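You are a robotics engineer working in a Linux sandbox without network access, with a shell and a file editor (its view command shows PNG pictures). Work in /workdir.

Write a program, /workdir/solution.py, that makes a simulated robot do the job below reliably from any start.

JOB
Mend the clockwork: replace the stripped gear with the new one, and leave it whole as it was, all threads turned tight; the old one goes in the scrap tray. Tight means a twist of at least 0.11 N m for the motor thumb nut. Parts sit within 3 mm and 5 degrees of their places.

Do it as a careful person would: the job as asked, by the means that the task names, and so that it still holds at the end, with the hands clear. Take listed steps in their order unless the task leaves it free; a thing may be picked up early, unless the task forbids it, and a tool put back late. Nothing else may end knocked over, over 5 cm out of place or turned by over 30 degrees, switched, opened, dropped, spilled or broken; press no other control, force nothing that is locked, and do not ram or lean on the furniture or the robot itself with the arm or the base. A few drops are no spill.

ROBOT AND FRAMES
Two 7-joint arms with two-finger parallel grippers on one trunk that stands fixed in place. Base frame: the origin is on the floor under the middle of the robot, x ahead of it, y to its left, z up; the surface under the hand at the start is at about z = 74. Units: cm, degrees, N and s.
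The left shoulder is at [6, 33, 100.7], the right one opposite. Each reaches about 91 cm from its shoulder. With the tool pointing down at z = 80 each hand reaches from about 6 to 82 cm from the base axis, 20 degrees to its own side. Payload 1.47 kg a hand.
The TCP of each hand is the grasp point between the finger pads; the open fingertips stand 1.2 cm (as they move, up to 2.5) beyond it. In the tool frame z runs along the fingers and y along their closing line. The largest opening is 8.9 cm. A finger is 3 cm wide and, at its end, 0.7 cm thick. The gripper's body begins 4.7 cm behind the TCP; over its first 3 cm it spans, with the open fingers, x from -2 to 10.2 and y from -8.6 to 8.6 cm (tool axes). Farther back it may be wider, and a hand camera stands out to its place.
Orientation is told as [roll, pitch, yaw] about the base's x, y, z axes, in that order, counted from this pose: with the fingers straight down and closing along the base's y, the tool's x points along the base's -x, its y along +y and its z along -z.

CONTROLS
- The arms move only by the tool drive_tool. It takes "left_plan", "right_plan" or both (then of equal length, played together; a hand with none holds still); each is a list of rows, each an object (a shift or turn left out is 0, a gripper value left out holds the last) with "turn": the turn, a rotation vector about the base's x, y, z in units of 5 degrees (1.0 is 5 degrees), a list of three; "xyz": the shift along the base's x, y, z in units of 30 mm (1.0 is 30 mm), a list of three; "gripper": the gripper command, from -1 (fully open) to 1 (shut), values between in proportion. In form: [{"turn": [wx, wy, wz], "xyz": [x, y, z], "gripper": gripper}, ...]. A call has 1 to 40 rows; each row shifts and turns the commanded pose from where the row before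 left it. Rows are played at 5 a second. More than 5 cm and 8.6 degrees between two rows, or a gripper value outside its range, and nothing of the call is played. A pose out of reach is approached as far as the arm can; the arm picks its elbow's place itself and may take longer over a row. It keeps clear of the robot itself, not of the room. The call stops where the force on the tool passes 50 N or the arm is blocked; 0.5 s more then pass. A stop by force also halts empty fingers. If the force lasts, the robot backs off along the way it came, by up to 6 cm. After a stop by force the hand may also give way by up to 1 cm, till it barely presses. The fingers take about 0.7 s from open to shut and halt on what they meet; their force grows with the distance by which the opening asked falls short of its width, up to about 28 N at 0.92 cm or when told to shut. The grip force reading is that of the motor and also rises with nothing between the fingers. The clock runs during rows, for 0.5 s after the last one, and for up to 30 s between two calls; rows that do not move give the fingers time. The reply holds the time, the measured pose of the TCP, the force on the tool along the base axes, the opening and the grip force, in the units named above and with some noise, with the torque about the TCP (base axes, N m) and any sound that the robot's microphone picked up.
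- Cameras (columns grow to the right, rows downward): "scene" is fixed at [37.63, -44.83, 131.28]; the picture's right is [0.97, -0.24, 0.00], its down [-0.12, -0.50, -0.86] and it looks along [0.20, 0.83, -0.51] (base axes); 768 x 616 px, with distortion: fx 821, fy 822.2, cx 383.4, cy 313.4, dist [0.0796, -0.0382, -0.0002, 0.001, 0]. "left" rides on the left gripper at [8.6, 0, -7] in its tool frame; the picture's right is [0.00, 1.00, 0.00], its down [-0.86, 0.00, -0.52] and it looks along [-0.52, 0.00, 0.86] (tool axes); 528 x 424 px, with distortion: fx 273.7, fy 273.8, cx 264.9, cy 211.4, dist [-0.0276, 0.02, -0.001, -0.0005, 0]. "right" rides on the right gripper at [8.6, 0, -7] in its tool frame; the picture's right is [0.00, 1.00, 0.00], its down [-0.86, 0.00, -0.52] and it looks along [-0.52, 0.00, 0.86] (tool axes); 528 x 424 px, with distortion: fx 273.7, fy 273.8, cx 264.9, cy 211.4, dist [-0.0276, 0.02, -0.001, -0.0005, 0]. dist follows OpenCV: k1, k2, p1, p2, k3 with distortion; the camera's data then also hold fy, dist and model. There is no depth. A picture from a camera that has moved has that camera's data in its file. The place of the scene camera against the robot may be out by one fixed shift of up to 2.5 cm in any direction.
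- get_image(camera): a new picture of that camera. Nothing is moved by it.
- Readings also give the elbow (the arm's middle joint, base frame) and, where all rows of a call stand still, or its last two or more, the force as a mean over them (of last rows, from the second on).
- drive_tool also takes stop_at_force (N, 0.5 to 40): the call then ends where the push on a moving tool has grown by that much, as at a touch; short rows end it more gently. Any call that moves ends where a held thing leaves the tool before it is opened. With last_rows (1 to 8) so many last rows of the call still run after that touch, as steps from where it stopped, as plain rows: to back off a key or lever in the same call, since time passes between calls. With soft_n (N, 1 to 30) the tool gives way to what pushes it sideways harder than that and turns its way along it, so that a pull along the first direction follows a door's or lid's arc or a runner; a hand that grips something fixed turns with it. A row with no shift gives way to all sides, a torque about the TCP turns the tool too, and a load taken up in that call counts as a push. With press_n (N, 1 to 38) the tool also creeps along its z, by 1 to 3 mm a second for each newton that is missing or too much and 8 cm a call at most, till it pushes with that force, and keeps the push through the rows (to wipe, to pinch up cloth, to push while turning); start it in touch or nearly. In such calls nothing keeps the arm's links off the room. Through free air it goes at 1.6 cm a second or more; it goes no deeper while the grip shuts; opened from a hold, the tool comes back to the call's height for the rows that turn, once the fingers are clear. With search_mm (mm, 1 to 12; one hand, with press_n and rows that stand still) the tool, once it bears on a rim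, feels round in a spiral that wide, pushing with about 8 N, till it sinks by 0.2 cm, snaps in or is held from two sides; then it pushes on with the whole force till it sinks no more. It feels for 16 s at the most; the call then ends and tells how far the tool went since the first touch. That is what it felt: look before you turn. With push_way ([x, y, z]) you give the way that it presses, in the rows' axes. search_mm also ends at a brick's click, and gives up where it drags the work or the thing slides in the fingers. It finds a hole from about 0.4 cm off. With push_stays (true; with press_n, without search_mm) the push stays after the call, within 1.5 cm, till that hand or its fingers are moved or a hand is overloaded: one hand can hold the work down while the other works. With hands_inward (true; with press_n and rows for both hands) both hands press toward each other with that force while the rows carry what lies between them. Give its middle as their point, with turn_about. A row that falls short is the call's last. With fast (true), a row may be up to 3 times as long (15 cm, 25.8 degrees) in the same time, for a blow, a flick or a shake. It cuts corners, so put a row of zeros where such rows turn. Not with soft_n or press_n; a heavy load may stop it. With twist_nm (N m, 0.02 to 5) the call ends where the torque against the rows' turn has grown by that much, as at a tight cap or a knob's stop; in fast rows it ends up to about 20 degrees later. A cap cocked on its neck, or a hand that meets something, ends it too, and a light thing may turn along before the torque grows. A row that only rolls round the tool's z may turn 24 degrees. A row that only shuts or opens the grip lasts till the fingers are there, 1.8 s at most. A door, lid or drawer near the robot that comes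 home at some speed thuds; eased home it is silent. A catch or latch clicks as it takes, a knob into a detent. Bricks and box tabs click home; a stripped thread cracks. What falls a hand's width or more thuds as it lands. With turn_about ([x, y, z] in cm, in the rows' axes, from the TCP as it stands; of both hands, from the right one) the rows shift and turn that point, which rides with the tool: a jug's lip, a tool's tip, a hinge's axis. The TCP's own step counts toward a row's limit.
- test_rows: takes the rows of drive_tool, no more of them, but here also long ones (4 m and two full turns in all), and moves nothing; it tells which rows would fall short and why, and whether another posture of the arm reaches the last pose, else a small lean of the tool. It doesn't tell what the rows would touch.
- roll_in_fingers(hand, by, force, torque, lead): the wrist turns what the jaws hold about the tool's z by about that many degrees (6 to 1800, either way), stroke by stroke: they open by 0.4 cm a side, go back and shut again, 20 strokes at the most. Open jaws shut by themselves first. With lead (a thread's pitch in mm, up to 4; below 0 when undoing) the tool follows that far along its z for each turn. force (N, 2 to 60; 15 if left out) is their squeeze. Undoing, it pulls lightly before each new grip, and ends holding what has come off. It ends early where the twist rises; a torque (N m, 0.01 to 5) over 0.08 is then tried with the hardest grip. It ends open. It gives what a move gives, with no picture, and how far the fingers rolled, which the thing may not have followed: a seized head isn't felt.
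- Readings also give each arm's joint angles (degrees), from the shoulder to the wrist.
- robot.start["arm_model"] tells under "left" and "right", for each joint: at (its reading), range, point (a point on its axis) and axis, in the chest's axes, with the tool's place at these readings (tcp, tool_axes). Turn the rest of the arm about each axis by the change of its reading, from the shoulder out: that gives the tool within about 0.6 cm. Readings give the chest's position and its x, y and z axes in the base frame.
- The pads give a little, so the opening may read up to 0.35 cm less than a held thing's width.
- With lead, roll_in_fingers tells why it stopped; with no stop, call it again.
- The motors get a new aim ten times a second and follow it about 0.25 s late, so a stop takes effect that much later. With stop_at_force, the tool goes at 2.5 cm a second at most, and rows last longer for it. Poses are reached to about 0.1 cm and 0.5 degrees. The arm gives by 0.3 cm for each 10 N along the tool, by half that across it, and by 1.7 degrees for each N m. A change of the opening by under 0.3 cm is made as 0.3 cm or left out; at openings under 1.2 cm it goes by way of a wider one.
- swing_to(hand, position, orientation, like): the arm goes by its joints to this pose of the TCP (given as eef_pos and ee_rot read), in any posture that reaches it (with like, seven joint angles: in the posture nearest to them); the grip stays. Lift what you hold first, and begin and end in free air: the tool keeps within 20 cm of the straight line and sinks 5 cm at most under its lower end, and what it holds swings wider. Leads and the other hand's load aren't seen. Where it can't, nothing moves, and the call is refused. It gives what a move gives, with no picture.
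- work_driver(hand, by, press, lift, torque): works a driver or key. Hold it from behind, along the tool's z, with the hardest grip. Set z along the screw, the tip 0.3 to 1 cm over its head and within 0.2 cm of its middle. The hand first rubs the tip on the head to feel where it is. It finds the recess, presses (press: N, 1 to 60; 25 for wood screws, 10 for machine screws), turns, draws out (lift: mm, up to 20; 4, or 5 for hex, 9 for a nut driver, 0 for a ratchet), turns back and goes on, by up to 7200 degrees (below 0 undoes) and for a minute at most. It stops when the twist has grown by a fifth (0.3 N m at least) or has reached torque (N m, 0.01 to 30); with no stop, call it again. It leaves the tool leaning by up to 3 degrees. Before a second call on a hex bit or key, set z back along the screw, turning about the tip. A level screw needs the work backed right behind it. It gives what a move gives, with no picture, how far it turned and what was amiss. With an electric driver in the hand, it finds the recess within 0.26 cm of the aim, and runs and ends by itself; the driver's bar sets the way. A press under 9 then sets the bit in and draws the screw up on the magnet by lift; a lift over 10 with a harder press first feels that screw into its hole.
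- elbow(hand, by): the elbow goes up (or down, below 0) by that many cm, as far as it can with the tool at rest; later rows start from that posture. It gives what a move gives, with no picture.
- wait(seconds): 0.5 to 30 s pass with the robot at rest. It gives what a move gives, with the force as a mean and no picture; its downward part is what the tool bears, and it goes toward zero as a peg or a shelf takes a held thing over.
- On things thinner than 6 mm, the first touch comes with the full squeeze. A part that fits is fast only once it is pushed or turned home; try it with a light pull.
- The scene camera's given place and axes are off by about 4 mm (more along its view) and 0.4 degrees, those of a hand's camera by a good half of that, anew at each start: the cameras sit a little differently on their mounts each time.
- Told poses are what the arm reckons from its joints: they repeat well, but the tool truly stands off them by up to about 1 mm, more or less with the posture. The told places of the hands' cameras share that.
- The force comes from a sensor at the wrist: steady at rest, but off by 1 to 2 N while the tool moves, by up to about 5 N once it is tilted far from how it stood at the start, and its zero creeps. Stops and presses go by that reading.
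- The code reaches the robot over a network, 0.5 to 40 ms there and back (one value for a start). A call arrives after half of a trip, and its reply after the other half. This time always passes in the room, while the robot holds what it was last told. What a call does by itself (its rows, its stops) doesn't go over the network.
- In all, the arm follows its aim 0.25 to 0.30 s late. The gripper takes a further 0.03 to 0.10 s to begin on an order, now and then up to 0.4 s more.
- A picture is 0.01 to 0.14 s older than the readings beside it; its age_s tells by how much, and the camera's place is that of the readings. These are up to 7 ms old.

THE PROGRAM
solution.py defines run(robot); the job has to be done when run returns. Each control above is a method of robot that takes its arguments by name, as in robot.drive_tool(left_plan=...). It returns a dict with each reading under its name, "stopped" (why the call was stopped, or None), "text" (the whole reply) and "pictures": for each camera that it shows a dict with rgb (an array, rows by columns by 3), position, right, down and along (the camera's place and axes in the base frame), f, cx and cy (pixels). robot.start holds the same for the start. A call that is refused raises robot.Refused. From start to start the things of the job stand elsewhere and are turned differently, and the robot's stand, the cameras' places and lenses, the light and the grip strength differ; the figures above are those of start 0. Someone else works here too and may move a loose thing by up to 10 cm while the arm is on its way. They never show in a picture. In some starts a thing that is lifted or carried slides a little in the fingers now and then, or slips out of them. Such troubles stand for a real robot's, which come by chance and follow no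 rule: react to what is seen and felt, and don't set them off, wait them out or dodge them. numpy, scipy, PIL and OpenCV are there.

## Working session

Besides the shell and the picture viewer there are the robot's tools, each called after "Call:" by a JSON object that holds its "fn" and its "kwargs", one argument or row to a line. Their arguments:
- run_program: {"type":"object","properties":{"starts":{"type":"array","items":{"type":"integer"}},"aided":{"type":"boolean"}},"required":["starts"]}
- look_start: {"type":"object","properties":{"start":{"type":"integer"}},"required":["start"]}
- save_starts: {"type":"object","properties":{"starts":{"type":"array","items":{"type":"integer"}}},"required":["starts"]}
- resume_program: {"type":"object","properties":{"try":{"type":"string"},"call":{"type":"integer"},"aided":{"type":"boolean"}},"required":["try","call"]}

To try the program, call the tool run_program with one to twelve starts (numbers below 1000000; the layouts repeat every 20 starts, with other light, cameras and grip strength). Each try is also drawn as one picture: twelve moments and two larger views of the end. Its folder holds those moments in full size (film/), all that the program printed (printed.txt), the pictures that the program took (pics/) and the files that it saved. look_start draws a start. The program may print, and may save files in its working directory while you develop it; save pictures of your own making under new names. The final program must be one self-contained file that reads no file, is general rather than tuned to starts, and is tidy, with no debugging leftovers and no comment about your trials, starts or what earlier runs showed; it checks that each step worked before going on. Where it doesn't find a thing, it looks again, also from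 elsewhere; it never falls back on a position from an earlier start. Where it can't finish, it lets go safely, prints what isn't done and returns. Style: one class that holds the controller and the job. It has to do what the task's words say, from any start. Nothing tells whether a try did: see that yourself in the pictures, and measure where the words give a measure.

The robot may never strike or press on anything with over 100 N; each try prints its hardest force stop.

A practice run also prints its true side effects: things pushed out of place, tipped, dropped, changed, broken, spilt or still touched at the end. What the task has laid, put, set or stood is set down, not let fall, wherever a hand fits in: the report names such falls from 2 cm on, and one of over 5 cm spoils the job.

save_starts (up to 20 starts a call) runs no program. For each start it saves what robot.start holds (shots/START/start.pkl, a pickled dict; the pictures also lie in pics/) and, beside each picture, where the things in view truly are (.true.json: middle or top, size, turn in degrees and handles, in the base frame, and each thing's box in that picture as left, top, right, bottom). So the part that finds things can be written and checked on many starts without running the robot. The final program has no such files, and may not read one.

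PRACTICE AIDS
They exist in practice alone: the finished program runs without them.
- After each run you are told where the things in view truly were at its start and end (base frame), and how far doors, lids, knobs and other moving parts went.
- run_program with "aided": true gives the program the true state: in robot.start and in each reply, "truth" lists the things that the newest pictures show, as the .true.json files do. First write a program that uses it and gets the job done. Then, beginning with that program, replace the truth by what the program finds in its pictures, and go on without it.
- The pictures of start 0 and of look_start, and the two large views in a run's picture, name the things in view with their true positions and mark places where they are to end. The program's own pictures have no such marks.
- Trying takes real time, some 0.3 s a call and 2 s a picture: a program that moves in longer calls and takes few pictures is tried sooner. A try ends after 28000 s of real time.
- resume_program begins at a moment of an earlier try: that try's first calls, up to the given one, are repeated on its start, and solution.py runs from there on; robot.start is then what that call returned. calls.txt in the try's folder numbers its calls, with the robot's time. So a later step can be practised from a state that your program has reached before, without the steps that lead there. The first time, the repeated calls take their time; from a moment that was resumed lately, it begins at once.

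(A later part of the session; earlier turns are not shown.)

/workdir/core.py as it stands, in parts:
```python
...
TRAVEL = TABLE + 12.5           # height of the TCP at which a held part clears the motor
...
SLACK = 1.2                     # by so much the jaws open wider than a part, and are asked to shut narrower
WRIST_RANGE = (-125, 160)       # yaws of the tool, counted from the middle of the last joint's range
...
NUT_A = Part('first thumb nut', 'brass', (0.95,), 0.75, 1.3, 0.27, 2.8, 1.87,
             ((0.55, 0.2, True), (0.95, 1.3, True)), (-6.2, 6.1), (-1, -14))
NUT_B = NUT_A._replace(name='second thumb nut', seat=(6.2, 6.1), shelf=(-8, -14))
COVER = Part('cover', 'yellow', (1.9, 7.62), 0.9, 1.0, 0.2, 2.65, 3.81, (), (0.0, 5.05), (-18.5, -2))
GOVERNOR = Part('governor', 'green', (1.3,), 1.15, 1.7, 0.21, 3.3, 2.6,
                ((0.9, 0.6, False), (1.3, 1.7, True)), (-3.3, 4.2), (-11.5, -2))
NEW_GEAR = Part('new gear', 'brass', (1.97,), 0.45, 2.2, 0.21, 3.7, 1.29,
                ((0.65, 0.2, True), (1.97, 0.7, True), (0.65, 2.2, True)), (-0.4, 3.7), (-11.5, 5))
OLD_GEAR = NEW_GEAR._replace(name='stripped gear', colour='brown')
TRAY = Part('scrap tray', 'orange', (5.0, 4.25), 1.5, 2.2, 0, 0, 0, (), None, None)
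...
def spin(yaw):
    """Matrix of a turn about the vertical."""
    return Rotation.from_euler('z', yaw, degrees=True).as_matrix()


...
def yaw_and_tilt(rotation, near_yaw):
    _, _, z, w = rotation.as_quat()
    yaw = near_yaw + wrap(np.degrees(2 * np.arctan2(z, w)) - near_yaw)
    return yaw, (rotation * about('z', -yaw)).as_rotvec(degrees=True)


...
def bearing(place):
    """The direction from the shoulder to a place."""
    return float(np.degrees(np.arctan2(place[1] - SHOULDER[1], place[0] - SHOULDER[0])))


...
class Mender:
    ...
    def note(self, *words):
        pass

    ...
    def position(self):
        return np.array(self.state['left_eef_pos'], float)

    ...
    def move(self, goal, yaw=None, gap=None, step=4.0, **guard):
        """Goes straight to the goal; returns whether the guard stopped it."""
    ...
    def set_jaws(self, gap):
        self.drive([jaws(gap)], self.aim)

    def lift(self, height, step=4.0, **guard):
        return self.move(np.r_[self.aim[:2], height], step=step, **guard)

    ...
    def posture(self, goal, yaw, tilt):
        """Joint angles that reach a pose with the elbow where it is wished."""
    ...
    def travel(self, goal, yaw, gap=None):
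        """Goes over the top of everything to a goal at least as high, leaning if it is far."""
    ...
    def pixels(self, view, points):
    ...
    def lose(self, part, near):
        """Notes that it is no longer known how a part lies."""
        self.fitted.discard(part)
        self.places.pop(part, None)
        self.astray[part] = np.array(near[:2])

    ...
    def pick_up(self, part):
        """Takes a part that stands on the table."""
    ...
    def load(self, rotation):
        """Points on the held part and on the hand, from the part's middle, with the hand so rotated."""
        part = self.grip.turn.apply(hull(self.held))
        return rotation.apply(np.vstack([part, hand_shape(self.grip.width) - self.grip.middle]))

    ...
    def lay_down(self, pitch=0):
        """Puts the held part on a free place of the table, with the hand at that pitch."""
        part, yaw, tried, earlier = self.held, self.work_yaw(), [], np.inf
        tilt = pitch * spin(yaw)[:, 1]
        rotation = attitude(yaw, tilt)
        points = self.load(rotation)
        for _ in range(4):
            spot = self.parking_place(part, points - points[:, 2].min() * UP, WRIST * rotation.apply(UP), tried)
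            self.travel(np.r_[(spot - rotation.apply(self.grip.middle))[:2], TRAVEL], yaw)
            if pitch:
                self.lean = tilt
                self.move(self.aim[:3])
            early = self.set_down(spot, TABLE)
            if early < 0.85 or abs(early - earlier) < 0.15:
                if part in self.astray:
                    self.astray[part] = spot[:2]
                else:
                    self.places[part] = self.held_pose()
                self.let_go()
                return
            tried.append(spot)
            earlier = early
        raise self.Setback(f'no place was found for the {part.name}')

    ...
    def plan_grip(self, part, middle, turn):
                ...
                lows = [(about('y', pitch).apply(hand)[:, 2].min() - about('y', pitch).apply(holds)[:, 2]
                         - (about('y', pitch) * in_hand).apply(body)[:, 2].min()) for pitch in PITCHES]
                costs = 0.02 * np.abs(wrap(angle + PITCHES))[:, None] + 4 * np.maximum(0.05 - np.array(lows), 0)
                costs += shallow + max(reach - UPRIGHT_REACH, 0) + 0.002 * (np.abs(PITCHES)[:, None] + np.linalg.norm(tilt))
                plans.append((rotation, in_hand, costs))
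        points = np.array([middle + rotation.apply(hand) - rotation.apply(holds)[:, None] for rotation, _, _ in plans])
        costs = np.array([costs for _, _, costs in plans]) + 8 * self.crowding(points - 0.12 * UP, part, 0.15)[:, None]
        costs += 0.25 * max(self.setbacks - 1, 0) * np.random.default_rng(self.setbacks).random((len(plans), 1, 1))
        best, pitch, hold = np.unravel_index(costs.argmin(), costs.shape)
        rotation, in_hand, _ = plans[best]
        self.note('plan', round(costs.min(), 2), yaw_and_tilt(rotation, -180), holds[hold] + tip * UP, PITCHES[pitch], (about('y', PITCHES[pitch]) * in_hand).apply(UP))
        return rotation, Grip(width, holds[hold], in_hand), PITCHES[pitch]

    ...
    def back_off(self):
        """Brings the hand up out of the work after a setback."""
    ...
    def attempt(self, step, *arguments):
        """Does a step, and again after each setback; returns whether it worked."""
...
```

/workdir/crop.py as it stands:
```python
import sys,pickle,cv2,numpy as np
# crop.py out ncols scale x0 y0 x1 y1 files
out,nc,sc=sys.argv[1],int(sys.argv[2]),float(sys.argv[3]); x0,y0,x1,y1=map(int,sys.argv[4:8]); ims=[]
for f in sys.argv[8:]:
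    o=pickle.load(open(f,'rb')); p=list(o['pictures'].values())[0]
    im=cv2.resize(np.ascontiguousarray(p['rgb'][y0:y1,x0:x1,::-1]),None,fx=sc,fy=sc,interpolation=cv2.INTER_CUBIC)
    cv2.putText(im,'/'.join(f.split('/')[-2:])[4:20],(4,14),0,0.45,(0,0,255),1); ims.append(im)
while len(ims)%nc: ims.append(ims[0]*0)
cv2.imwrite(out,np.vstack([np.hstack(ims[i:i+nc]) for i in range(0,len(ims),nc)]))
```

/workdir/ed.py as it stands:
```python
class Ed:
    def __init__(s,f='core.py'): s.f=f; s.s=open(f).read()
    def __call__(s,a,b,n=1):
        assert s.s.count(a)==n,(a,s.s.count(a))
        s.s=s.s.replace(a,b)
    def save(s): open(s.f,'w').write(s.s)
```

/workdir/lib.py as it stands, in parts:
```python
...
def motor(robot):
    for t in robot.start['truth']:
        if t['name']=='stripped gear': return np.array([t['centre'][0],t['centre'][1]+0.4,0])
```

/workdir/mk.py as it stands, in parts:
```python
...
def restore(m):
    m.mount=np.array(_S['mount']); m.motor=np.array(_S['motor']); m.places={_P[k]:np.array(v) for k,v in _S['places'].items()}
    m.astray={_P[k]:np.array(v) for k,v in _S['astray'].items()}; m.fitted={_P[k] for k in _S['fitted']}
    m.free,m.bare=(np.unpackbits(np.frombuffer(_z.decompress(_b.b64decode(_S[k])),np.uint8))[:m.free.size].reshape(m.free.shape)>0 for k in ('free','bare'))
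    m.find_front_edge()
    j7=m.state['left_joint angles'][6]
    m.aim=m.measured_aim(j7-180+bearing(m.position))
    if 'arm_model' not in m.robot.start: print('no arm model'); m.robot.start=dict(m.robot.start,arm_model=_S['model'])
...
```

```bash
cd /workdir && python3 - <<'E'
from ed import Ed
rep=Ed()
rep('''        best, pitch, hold = np.unravel_index(costs.argmin(), costs.shape)
        rotation, in_hand, _ = plans[best]
''','''        for best in np.argsort(costs.min((1, 2)))[:30]:
            rotation, in_hand, _ = plans[best]
            if self.posture(middle, *yaw_and_tilt(rotation, bearing(middle) - 160))[6] > WRIST_RANGE[0]:
                break
        pitch, hold = np.unravel_index(costs[best].argmin(), costs[best].shape)
''')
rep("self.note('plan', round(costs.min(), 2),","self.note('plan', round(costs[best].min(), 2),")
rep("            if early < 0.85 or abs(early - earlier) < 0.15:","            if early > -0.45 and (early < 0.85 or abs(early - earlier) < 0.15):")
rep.save()
E
cat > dev/util.py <<'E'
NAMES={NUT_A:'thumb nut',NUT_B:'thumb nut',COVER:'cover',GOVERNOR:'governor',NEW_GEAR:'new gear',OLD_GEAR:'stripped'}
def tr(m,part,near):
    ts=[t for t in m.robot.get_image(camera='left')['truth'] if NAMES[part] in t['name'] and 'centre' in t]
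    t=min(ts,key=lambda t:np.linalg.norm(np.array(t['centre'][:2])-near[:2])) if ts else None
    m.note('TRUTH',part.name,t and (t['centre'],t['tilt']))
    return t and (t['centre'],t['tilt'])
def nothing(): pass
def settle(m,part,label):
    t0=m.state['clock']; a=tr(m,part,m.position); ok=m.attempt(nothing); b=tr(m,part,m.position)
    print(label,part.name,a,'->',ok,b,'fitted' if part in m.fitted else '',round(m.state['clock']-t0),'s'); m.setbacks=0
    return ok
def drop(m,part,x,y,z,yaw=-90,pitch=0):
    m.setbacks=0
    if not m.held: m.attempt(m.pick_up,part)
    m.travel(np.array([x,y,max(z,TRAVEL)]),yaw); m.lean=pitch*spin(yaw)[:,1]; m.move(m.aim[:3]); m.lift(z,stop_at_force=4)
    m.held=None; m.lose(part,m.position); m.set_jaws(part.width+SLACK); m.robot.wait(seconds=2); m.lift(TRAVEL+1)
    m.travel(m.aim[:3].copy(),yaw)
    return settle(m,part,'drop %s'%((round(x-m.motor[0],1),round(y-m.motor[1],1),z,yaw,pitch),))
E
cat > dev/e2.py <<'E'
def MAIN(m):
    restore(m); m.places[NEW_GEAR]=np.array([60.7,35.4,0]); m.places[OLD_GEAR]=m.places[TRAY].copy()
    for part in (NUT_A,GOVERNOR,NEW_GEAR):
        m.pick_up(part); m.astray[part]=m.position[:2]
        try: m.lay_down(70)
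        except m.Setback as e: print(e); m.back_off()
        settle(m,part,'pitch70')
E
cat dev/util.py dev/e2.py > dev/x.py; python3 mk.py dev/x.py runs/012_start20/015*.pkl; python3 -c "import solution"; grep -n "^#16[3-5] " runs/012_start20/log.txt | cut -c1-150
```

```text
178:#163 move/lift/let_go 279.4 [51.89, 27.26, 80.2] [0.2, 0.0, -89.9] F [0.2, 0.0, 0.3] T 0.0 g 2.61 0.0 el 30 j7 94  
179:#164 move/lift/let_go 280.6 [51.89, 27.2, 86.47] [0.1, 0.1, -90.0] F [0.1, -0.5, -0.1] T 0.0 g 2.61 0.0 el 31 j7 96  
180:#165 move/travel/find 281.9 [60.75, 34.84, 86.44] [0.0, 0.0, -89.9] F [0.3, -0.2, 0.1] T 0.01 g 2.61 0.0 el 31 j7 84  
```

Call:
{"fn": "resume_program", "kwargs": {
  "try": "012_start20",
  "call": 164,
  "aided": true
}}

```text
start 20: the program ran to its end; ended at 2427 s after 1142 calls; force stops 0; side effects: motor cover is still touched; picture: runs/016_start20/film.png
truly, at the start (base frame, cm): red spring barrel middle [69.1, 14.2, 77.5], turned -90.0 degrees; steel double gear middle [65.3, 14.2, 78.5], turned -90.0 degrees; new gear middle [60.7, 35.4, 75.1], turned -82.0 degrees; green governor middle [65.3, 8.3, 79.0], turned -90.0 degrees; yellow motor cover middle [65.3, 11.6, 79.6], turned -90.0 degrees; motor winder middle [69.1, 14.2, 80.5], turned -90.0 degrees; motor thumb nut middle [65.3, 17.8, 80.8], turned -90.0 degrees; motor thumb nut middle [65.3, 5.4, 80.8], turned -90.0 degrees; stripped gear middle [65.3, 11.2, 78.8], turned -90.0 degrees; scrap tray top [51.8, 27.0, 74.4], turned -90.0 degrees; red buffer beam middle [47.8, -14.0, 74.5], turned -90.0 degrees; green boiler middle [55.8, -17.7, 76.3], turned -90.0 degrees; red buffer beam middle [47.8, -20.5, 74.5], turned -90.0 degrees; boiler collar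 middle [63.3, -14.5, 74.4], turned -90.0 degrees; steel whistle middle [47.8, -27.5, 75.2], turned -90.0 degrees; boiler collar middle [63.3, -20.7, 74.4], turned -90.0 degrees
truly, at the end (base frame, cm): red spring barrel middle [69.1, 14.2, 77.5], turned -90.0 degrees; steel double gear middle [65.3, 14.2, 78.5], turned -90.0 degrees; new gear middle [53.9, 15.4, 75.1], turned -85.0 degrees; green governor middle [42.1, 6.7, 74.9], turned -88.0 degrees; yellow motor cover middle [49.4, 12.8, 74.5], turned -91.0 degrees; motor winder middle [69.1, 14.2, 80.5], turned -90.0 degrees; motor thumb nut middle [53.0, 18.1, 74.6], turned 125.0 degrees; motor thumb nut middle [52.7, 12.2, 75.0], turned 178.0 degrees; stripped gear middle [52.0, 27.2, 75.5], turned -90.0 degrees; scrap tray top [51.8, 27.0, 74.4], turned -90.0 degrees; motor base middle [65.3, 11.6, 77.7], turned -90.0 degrees; scrap tray middle [51.8, 27.0, 75.1], turned -90.0 degrees; red buffer beam middle [47.8, -14.0, 74.5], turned -90.0 degrees; boiler collar middle [63.3, -14.5, 74.4], turned -90.0 degrees; green boiler middle [55.8, -17.7, 76.3], turned -90.0 degrees; red buffer beam middle [47.8, -20.5, 74.5], turned -90.0 degrees
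the first thumb nut slipped out of the fingers
the first thumb nut is caught
the first thumb nut could not be stood up
the first thumb nut slipped out of the fingers
the first thumb nut is caught
the first thumb nut slipped out of the fingers
the first thumb nut slipped out of the fingers
the first thumb nut is caught
pitch70 first thumb nut ([53.7, 13.3, 75.0], 90) -> False ([53.2, 12.0, 74.6], 0)  1560 s
the fingers met something on their way to the first thumb nut
the fingers met something on their way to the first thumb nut
the fingers met something on their way to the first thumb nut
the fingers met something on their way to the first thumb nut
the fingers met something on their way to the first thumb nut
the fingers met something on their way to the first thumb nut
the fingers met something on their way to the first thumb nut
the fingers met something on their way to the first thumb nut
pitch70 governor ([42.1, 6.7, 74.9], 0) -> False ([42.1, 6.7, 74.9], 0)  268 s
the first thumb nut is caught
the fingers met something on their way to the first thumb nut
the fingers met something on their way to the first thumb nut
the fingers met something on their way to the first thumb nut
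the fingers met something on their way to the first thumb nut
the fingers met something on their way to the first thumb nut
the fingers met something on their way to the first thumb nut
the fingers met something on their way to the first thumb nut
pitch70 new gear ([53.9, 15.4, 75.1], 0) -> False ([53.9, 15.4, 75.1], 0)  227 s
```

```bash
cd /workdir; sed -n 1,95p runs/016_start20/log.txt | cut -c1-200 | grep -v "circle"
```

```text
#1 move/travel/find 283.1 [52.98, -0.98, 86.45] [0.0, 0.1, -90.0] F [0.4, 0.0, 0.3] T 0.0 g 3.12 0.1 el 22 j7 126  
#2 PIC 1 find/pick_up/MAIN
   > spot first thumb nut 0.96 [53.03 -1.03  0.  ]
#3 move/travel/pick_up 284.2 [53.08, -1.02, 86.46] [0.1, 0.1, -90.0] F [0.3, -0.1, 0.4] T 0.0 g 3.12 0.1 el 22 j7 125  
#4 move/grasp/pick_up 285.3 [53.04, -0.95, 79.05] [0.0, 0.1, -90.0] F [0.1, -0.1, 0.4] T 0.0 g 3.12 0.1 el 21 j7 125  
#5 move/lower/grasp 288.1 [53.07, -0.96, 76.8] [0.0, 0.1, -90.0] F [0.1, -0.3, 0.3] T 0.01 g 3.12 0.1 el 20 j7 125  
#6 set_jaws/close_on/grasp 289.0 [53.07, -0.96, 76.81] [0.1, 0.1, -90.0] F [0.2, -0.2, 0.4] T 0.01 g 1.83 27.8 el 20 j7 125  
#7 move/lift/pick_up 290.3 [53.02, -0.95, 78.3] [0.0, 0.1, -90.0] F [0.2, -0.5, -0.2] T 0.0 g 1.83 27.6 el 21 j7 125  
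#8 move/lift/travel 291.7 [53.02, -1.03, 86.58] [0.1, 0.1, -90.0] F [-0.2, -0.3, -0.1] T 0.01 g 1.83 28.4 el 22 j7 125  
#9 move/travel/lay_down 293.2 [53.34, 11.67, 86.48] [0.0, 0.1, -90.0] F [-0.2, -0.1, 0.1] T 0.0 g 1.83 27.7 el 27 j7 113  
#10 move/lay_down/MAIN 295.9 [53.42, 11.64, 86.5] [0.0, 70.1, -89.6] F [-0.3, -2.0, 0.2] T -0.03 g 1.83 27.8 el 12 j7 135  
#11 move/set_down/lay_down 296.9 [53.38, 11.65, 86.48] [-0.2, 70.0, -89.8] F [-0.3, -1.8, 0.1] T -0.04 g 1.83 27.9 el 12 j7 135  
#12 move/set_down/lay_down 298.0 [53.37, 11.63, 78.74] [-0.2, 70.0, -89.7] F [-0.1, -1.5, -0.2] T -0.01 g 1.83 27.9 el 11 j7 139  
#13 move/lower/set_down 301.5 [53.39, 11.62, 76.36] [-0.1, 69.9, -89.8] F [0.0, -1.6, -0.5] T -0.01 g 1.83 27.9 el 11 j7 140 stopped in row 15 (left hand): the force on the tool changed by as much as 
#14 move/lower/set_down 302.5 [53.39, 11.61, 76.37] [-0.2, 69.9, -89.8] F [-0.4, -1.5, 0.1] T -0.03 g 1.83 27.9 el 11 j7 140 stopped in row 2 (left hand): the force on the tool changed by as much as w
   > set down 0.13
#15 set_jaws/let_go/lay_down 303.4 [53.4, 11.6, 76.36] [-0.1, 69.9, -89.8] F [-0.1, -1.7, -0.1] T 0.0 g 3.09 0.0 el 11 j7 140  
#16 move/lift/let_go 304.5 [53.4, 11.67, 78.37] [1.1, 70.0, -88.8] F [-0.4, -1.7, 0.1] T -0.06 g 3.09 0.1 el 11 j7 140  
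#17 move/lift/let_go 305.9 [53.39, 11.71, 86.54] [1.2, 69.9, -88.8] F [-0.1, -1.4, 0.0] T -0.01 g 3.09 0.0 el 12 j7 136  
#18 PIC 2 tr/settle/MAIN
   > TRUTH first thumb nut ([53.7, 13.3, 75.0], 90)
#20 move/lift/tuck_elbow 310.2 [52.54, 15.49, 92.5] [0.3, 0.3, -67.0] F [0.4, -0.2, 0.3] T 0.02 g 8.88 0.0 el 29 j7 132  
#21 swing/tuck_elbow/travel 312.2 [52.6, 15.43, 92.52] [0.1, 0.2, -67.1] F [0.2, 0.0, 0.4] T 0.0 g 8.88 0.0 el 22 j7 118  
#22 move/tuck_elbow/travel 313.4 [52.6, 15.48, 86.5] [-0.3, -0.3, -67.2] F [0.1, -0.5, 0.0] T 0.01 g 8.88 0.0 el 19 j7 113  
   > scan 0.91 [53.565 13.186 74.7  ]
   > fits [(3683, 95), (3680, 96), (3678, 95), (3675, 94), (3674, 92), (3670, 87), (3668, 94), (3668, 95), (3664, 87)]
   > outline 0.76 [53.672 13.17  74.863] [ 0.127 -0.988 -0.082]
   > plan 0.74 (np.float64(-262.6592476401819), array([ 4.675,  0.602, -0.   ])) [0.9  0.   0.55] 70 [-0.342 -0.     0.94 ]
#30 move/travel/turn_up 326.1 [53.77, 12.12, 86.47] [-0.1, -0.3, 97.2] F [-0.1, -0.3, 0.3] T 0.02 g 3.09 0.0 el 24 j7 -66  
#31 move/turn_up/recover 327.0 [53.79, 12.15, 86.55] [0.0, -4.8, 97.2] F [0.3, -0.2, 0.3] T 0.02 g 3.09 0.0 el 24 j7 -62  
#32 move/lower/turn_up 332.7 [53.78, 12.14, 76.78] [0.1, -4.8, 97.2] F [0.3, -0.2, 0.6] T 0.01 g 3.09 0.1 el 20 j7 -66  
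#33 set_jaws/close_on/turn_up 333.7 [53.78, 12.14, 76.77] [0.1, -4.8, 97.2] F [-0.1, -0.4, 0.7] T 0.01 g 1.92 27.8 el 20 j7 -66  
#34 move/lift/draw_up 334.6 [53.77, 12.14, 77.11] [0.0, -4.7, 97.2] F [0.0, 0.2, -0.1] T 0.01 g 1.92 28.0 el 20 j7 -66  
#35 move/lift/draw_up 335.8 [53.77, 12.15, 77.53] [0.0, -4.8, 97.2] F [0.5, 0.0, 0.1] T 0.01 g 1.92 27.8 el 21 j7 -66  
#36 move/lift/draw_up 338.1 [53.8, 12.15, 79.73] [0.0, -4.7, 97.2] F [-0.1, -0.6, -0.1] T 0.01 g 1.92 27.6 el 21 j7 -65  
#37 move/lift/travel 339.3 [53.85, 12.17, 86.52] [0.0, -4.8, 97.2] F [0.4, -0.4, 0.0] T 0.01 g 1.92 28.5 el 24 j7 -62  
#38 move/travel/lay_down 344.6 [53.37, 12.13, 86.46] [0.0, 0.1, -90.7] F [0.1, -0.2, -0.1] T 0.02 g 1.89 28.0 el 19 j7 95  
#39 move/lay_down/turn_up 347.1 [53.31, 12.08, 86.53] [-0.8, 69.9, -91.2] F [-0.1, -1.3, -0.4] T -0.01 g 1.89 28.0 el 6 j7 116  
#40 move/set_down/lay_down 348.1 [53.3, 12.08, 86.53] [-0.8, 69.8, -91.2] F [-0.2, -1.6, -0.4] T -0.02 g 1.89 28.1 el 6 j7 116  
#41 move/set_down/lay_down 349.2 [53.28, 12.14, 78.94] [-0.8, 69.8, -91.2] F [-0.6, -1.5, 0.0] T -0.08 g 1.89 28.1 el 6 j7 121  
#42 move/lower/set_down 352.9 [53.31, 12.12, 76.44] [-0.8, 69.8, -91.2] F [-0.2, -1.6, 0.7] T -0.03 g 1.89 27.9 el 6 j7 122 stopped in row 16 (left hand): the force on the tool changed by as much as w
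#43 move/lower/set_down 353.9 [53.31, 12.12, 76.44] [-0.8, 69.8, -91.2] F [-0.3, -1.7, 0.5] T -0.04 g 1.89 27.9 el 6 j7 122 stopped in row 2 (left hand): the force on the tool changed by as much as wa
   > set down 0.06
#44 set_jaws/let_go/lay_down 354.9 [53.31, 12.11, 76.43] [-0.8, 69.8, -91.2] F [-0.4, -1.8, -0.1] T -0.04 g 3.09 0.1 el 6 j7 122  
#45 move/lift/let_go 356.0 [53.3, 12.15, 78.44] [-0.8, 69.8, -91.2] F [-0.1, -1.9, -0.4] T -0.01 g 3.09 0.2 el 6 j7 121  
#46 move/lift/let_go 357.4 [53.29, 12.11, 86.53] [-0.9, 69.8, -91.2] F [-0.2, -1.5, 0.0] T -0.03 g 3.09 0.1 el 6 j7 117  
   > scan 0.89 [53.271 13.339 74.7  ]
   > fits [(3446, 83), (3443, 84), (3441, 83), (3377, 59), (3346, 59), (3309, 97), (3309, 95), (3295, 79), (3292, 80)]
   > outline 0.73 [53.223 13.254 74.709] [0.577 0.806 0.13 ]
   > plan 0.59 (np.float64(-125.60790353695734), array([-2.069,  1.481, -0.   ])) [0.9  0.   0.45] 70 [-0.174  0.     0.985]
#55 move/travel/turn_up 376.1 [53.89, 14.05, 86.48] [-0.2, 0.1, -125.6] F [0.4, -0.3, 0.4] T 0.01 g 3.12 0.0 el 22 j7 63  
#56 move/turn_up/recover 377.1 [53.87, 14.01, 86.57] [0.2, -2.3, -125.6] F [0.3, -0.3, 0.3] T 0.01 g 3.12 0.0 el 22 j7 60  
#57 move/lower/turn_up 382.8 [53.89, 14.02, 76.77] [-0.3, -2.4, -125.6] F [0.2, -0.2, 0.5] T 0.02 g 3.12 0.0 el 19 j7 53  
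#58 set_jaws/close_on/turn_up 383.8 [53.89, 14.03, 76.76] [-0.3, -2.4, -125.6] F [0.3, -0.1, 0.5] T 0.01 g 1.83 27.7 el 19 j7 53  
#59 move/lift/draw_up 384.7 [53.91, 14.04, 77.07] [-0.3, -2.4, -125.6] F [0.3, -0.1, 0.0] T 0.01 g 1.83 28.0 el 19 j7 53  
#60 move/lift/draw_up 385.8 [53.87, 14.01, 77.52] [-0.3, -2.4, -125.6] F [0.4, -0.5, -0.3] T 0.02 g 1.83 27.7 el 19 j7 53  
#61 move/lift/draw_up 388.2 [53.85, 13.99, 79.67] [-0.3, -2.4, -125.6] F [0.4, -0.2, -0.3] T 0.01 g 1.83 27.5 el 20 j7 55  
#62 move/lift/travel 389.4 [53.87, 14.06, 86.58] [-0.3, -2.4, -125.6] F [0.5, -0.4, 0.1] T 0.02 g 1.83 27.9 el 22 j7 60  
#63 move/travel/lay_down 391.1 [53.26, 12.07, 86.48] [-0.2, 0.1, -90.1] F [0.4, -0.2, 0.2] T 0.02 g 1.83 27.7 el 20 j7 97  
#64 move/lay_down/turn_up 393.8 [53.21, 12.06, 86.5] [0.1, 70.1, -90.0] F [-0.1, -1.7, -0.1] T 0.0 g 1.83 27.9 el 6 j7 118  
#65 move/set_down/lay_down 394.7 [53.22, 12.08, 86.51] [0.1, 70.1, -90.0] F [0.0, -1.4, 0.1] T 0.01 g 1.83 27.6 el 6 j7 118  
#66 move/set_down/lay_down 395.9 [53.2, 12.11, 78.95] [0.2, 70.0, -89.9] F [-0.4, -1.6, 0.0] T -0.04 g 1.83 28.4 el 6 j7 123  
#67 move/lower/set_down 399.5 [53.29, 12.12, 76.55] [0.2, 70.1, -89.9] F [0.0, -1.1, 0.3] T 0.01 g 1.83 27.7 el 6 j7 124 stopped in row 15 (left hand): the force on the tool changed by as much as was 
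#68 move/lower/set_down 400.6 [53.28, 12.11, 76.55] [0.1, 70.1, -90.0] F [0.1, -1.3, 0.3] T 0.03 g 1.83 28.2 el 6 j7 124 stopped in row 3 (left hand): the force on the tool changed by as much as was a
   > set down 0.19
#69 set_jaws/let_go/lay_down 401.5 [53.28, 12.11, 76.55] [0.1, 70.1, -90.0] F [0.2, -1.5, -0.1] T 0.04 g 3.09 0.1 el 6 j7 124  
#70 move/lift/let_go 402.6 [53.19, 12.12, 78.56] [0.2, 70.1, -89.9] F [0.0, -1.5, -0.1] T 0.0 g 3.09 0.1 el 6 j7 123  
#71 move/lift/let_go 403.8 [53.28, 12.11, 86.55] [0.1, 70.0, -90.0] F [-0.4, -1.6, -0.1] T -0.05 g 3.09 0.1 el 6 j7 119  
   > scan 0.9 [53.043 13.448 74.7  ]
   > fits [(3621, 90), (3616, 91), (3609, 93), (3608, 97), (3605, 92), (3604, 96), (3603, 91), (3602, 92), (3601, 91)]
   > outline 0.76 [52.957 13.361 74.833] [-0.04   0.999 -0.004]
```

```bash
cd /workdir && ls runs/016_start20/pics | head -8; ls runs/016_start20/pics | wc -l; sed -n 28,50p runs/016_start20/calls.txt | cut -c1-150; python3 crop.py v/a.png 4 4 214 130 314 230 runs/016_start20/00[3-9]*.pkl runs/016_start20/01[0-4]*.pkl; python3 - <<'E'
import pickle,glob
for f in sorted(glob.glob('/workdir/runs/016_start20/0*.pkl'))[2:60:4]:
    o=pickle.load(open(f,'rb')); print(f[-40:],[(t['centre'],t['tilt'],t.get('turn')) for t in o['truth'] if 'nut' in t['name'] and 'centre' in t])
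print([t for t in o['truth'] if 'nut' in t['name']])
E
```

```text
1000_left.json
1000_left.png
1002_left.json
1002_left.png
1004_left.json
1004_left.png
1026_left.json
1026_left.png
434
28 43.8 s drive_tool
29 46.9 s drive_tool
30 47.9 s drive_tool
31 50.2 s drive_tool
32 53.4 s drive_tool
33 54.3 s drive_tool
34 56.6 s drive_tool
35 59.8 s drive_tool
36 60.9 s drive_tool
37 63.3 s drive_tool
38 66.4 s drive_tool
39 67.4 s drive_tool
40 69.7 s drive_tool
41 72.8 s drive_tool
42 74.2 s drive_tool
43 76.5 s drive_tool
44 79.7 s drive_tool
45 80.6 s drive_tool
46 82.9 s drive_tool
47 86.1 s drive_tool
48 87.0 s drive_tool
49 89.4 s drive_tool
50 92.5 s drive_tool
16_start20/003_circle-locate-recover.pkl [([53.1, 18.0, 74.6], 0, None), ([53.7, 13.3, 75.0], 90, None)]
16_start20/007_circle-locate-recover.pkl [([53.1, 18.0, 74.6], 0, None), ([53.2, 13.3, 74.6], 0, None)]
16_start20/011_circle-locate-recover.pkl [([53.1, 18.0, 74.6], 0, None), ([53.0, 13.5, 75.0], 90, None)]
16_start20/015_circle-locate-recover.pkl []
16_start20/019_circle-locate-recover.pkl []
16_start20/023_circle-locate-recover.pkl []
16_start20/027_circle-locate-recover.pkl [([53.1, 18.0, 74.6], 0, None), ([60.3, -2.8, 74.6], 180, None)]
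16_start20/031_circle-locate-recover.pkl [([53.1, 18.0, 74.6], 0, None), ([60.3, -2.9, 74.6], 180, None)]
16_start20/035_circle-locate-recover.pkl [([53.1, 18.0, 74.6], 0, None), ([60.3, -2.6, 74.6], 180, None)]
16_start20/039_circle-locate-recover.pkl [([53.1, 18.0, 74.6], 0, None), ([60.3, -2.7, 74.6], 180, None)]
16_start20/043_circle-locate-recover.pkl [([53.1, 18.0, 74.6], 0, None), ([53.5, 12.1, 75.0], 90, None)]
16_start20/047_circle-locate-recover.pkl [([53.1, 18.0, 74.6], 0, None), ([53.2, 12.3, 74.6], 0, None)]
16_start20/051_circle-locate-recover.pkl [([53.1, 18.0, 74.6], 0, None), ([53.4, 12.6, 75.0], 90, None)]
16_start20/055_circle-locate-recover.pkl [([53.1, 18.0, 74.6], 0, None), ([53.2, 12.3, 74.6], 0, None)]
16_start20/059_circle-locate-recover.pkl [([53.1, 18.0, 74.6], 0, None), ([52.6, 12.3, 74.9], 90, None)]
[{'name': 'motor thumb nut', 'centre': [53.1, 18.0, 74.6], 'size': [1.9, 1.9, 1.3], 'yaw': 122.0, 'tilt': 0, 'foot_top_z': [74.0, 75.3]}, {'name': 'motor thumb nut', 'centre': [52.6, 12.3, 74.9], 'size': [1.9, 1.9, 1.3], 'yaw': -1.0, 'tilt': 90, 'foot_top_z': [73.6, 76.3]}]
```

View /workdir/v/a.png

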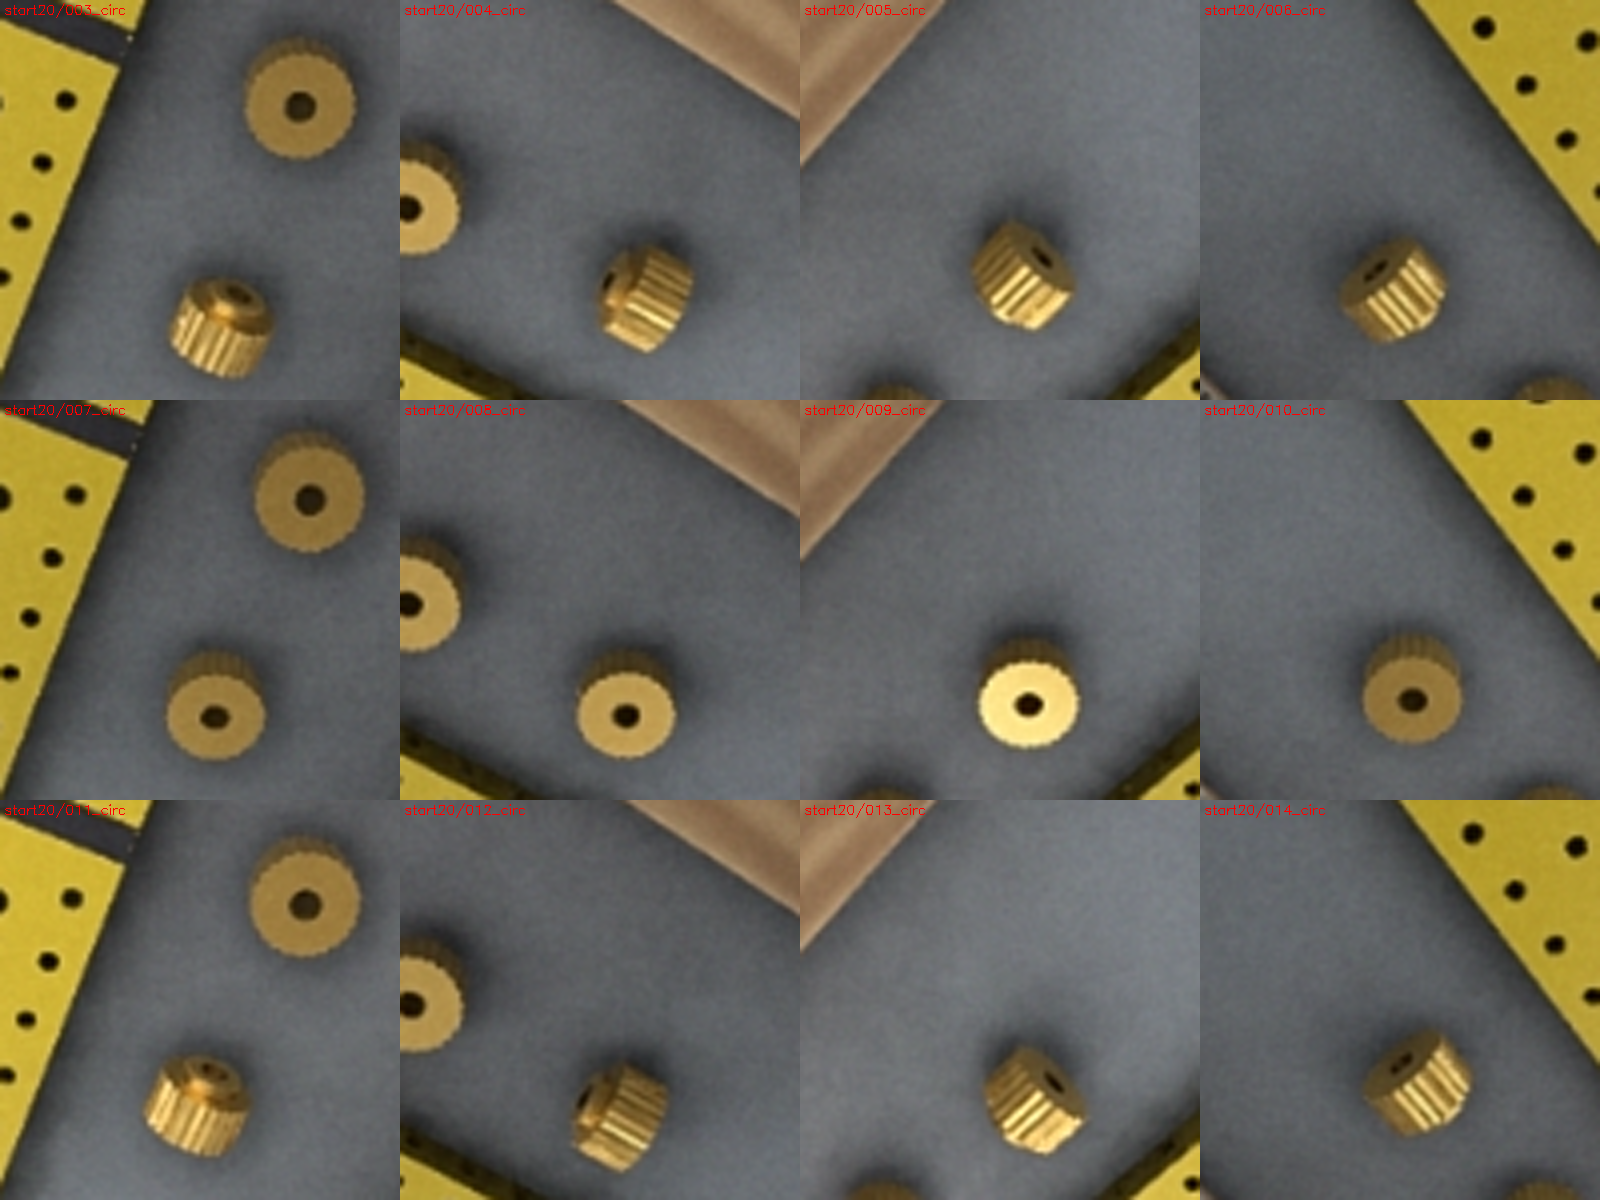

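```bash
cd /workdir && cat > t12.py <<'E'
from t5 import *
fs=sys.argv[2:]; name=sys.argv[1]; cols=[]
for f in fs:
    o,m,v=load(f)
    pos=np.array(o['state']['left_eef_pos'])
    ts=[t for t in o['truth'] if name in t['name'] and 'centre' in t]
    t=min(ts,key=lambda t:np.linalg.norm(np.array(t['centre'])[:2]-pos[:2]))
    c,r=m.pixels(v,np.array(t['centre'])).astype(int); R_=28 if 'nut' in name else 50
    sl=np.s_[max(r-R_,0):r+R_,c-R_:c+R_]
    h,s,val=np.moveaxis(v['hsv'][sl],2,0)
    up=lambda a: cv2.resize(np.uint8(np.clip(a,0,255)),(196,196),interpolation=cv2.INTER_NEAREST)
    cols.append(np.vstack([up(v['rgb'][sl][...,::-1]),cv2.applyColorMap(up((h-20)*255/40),cv2.COLORMAP_JET),cv2.applyColorMap(up(s*255),cv2.COLORMAP_JET)]))
cv2.imwrite('v/a.png',np.hstack(cols))
E
python3 t12.py nut runs/016_start20/00[34579]*.pkl runs/016_start20/02[789]*.pkl
```

```text
(no output)
```

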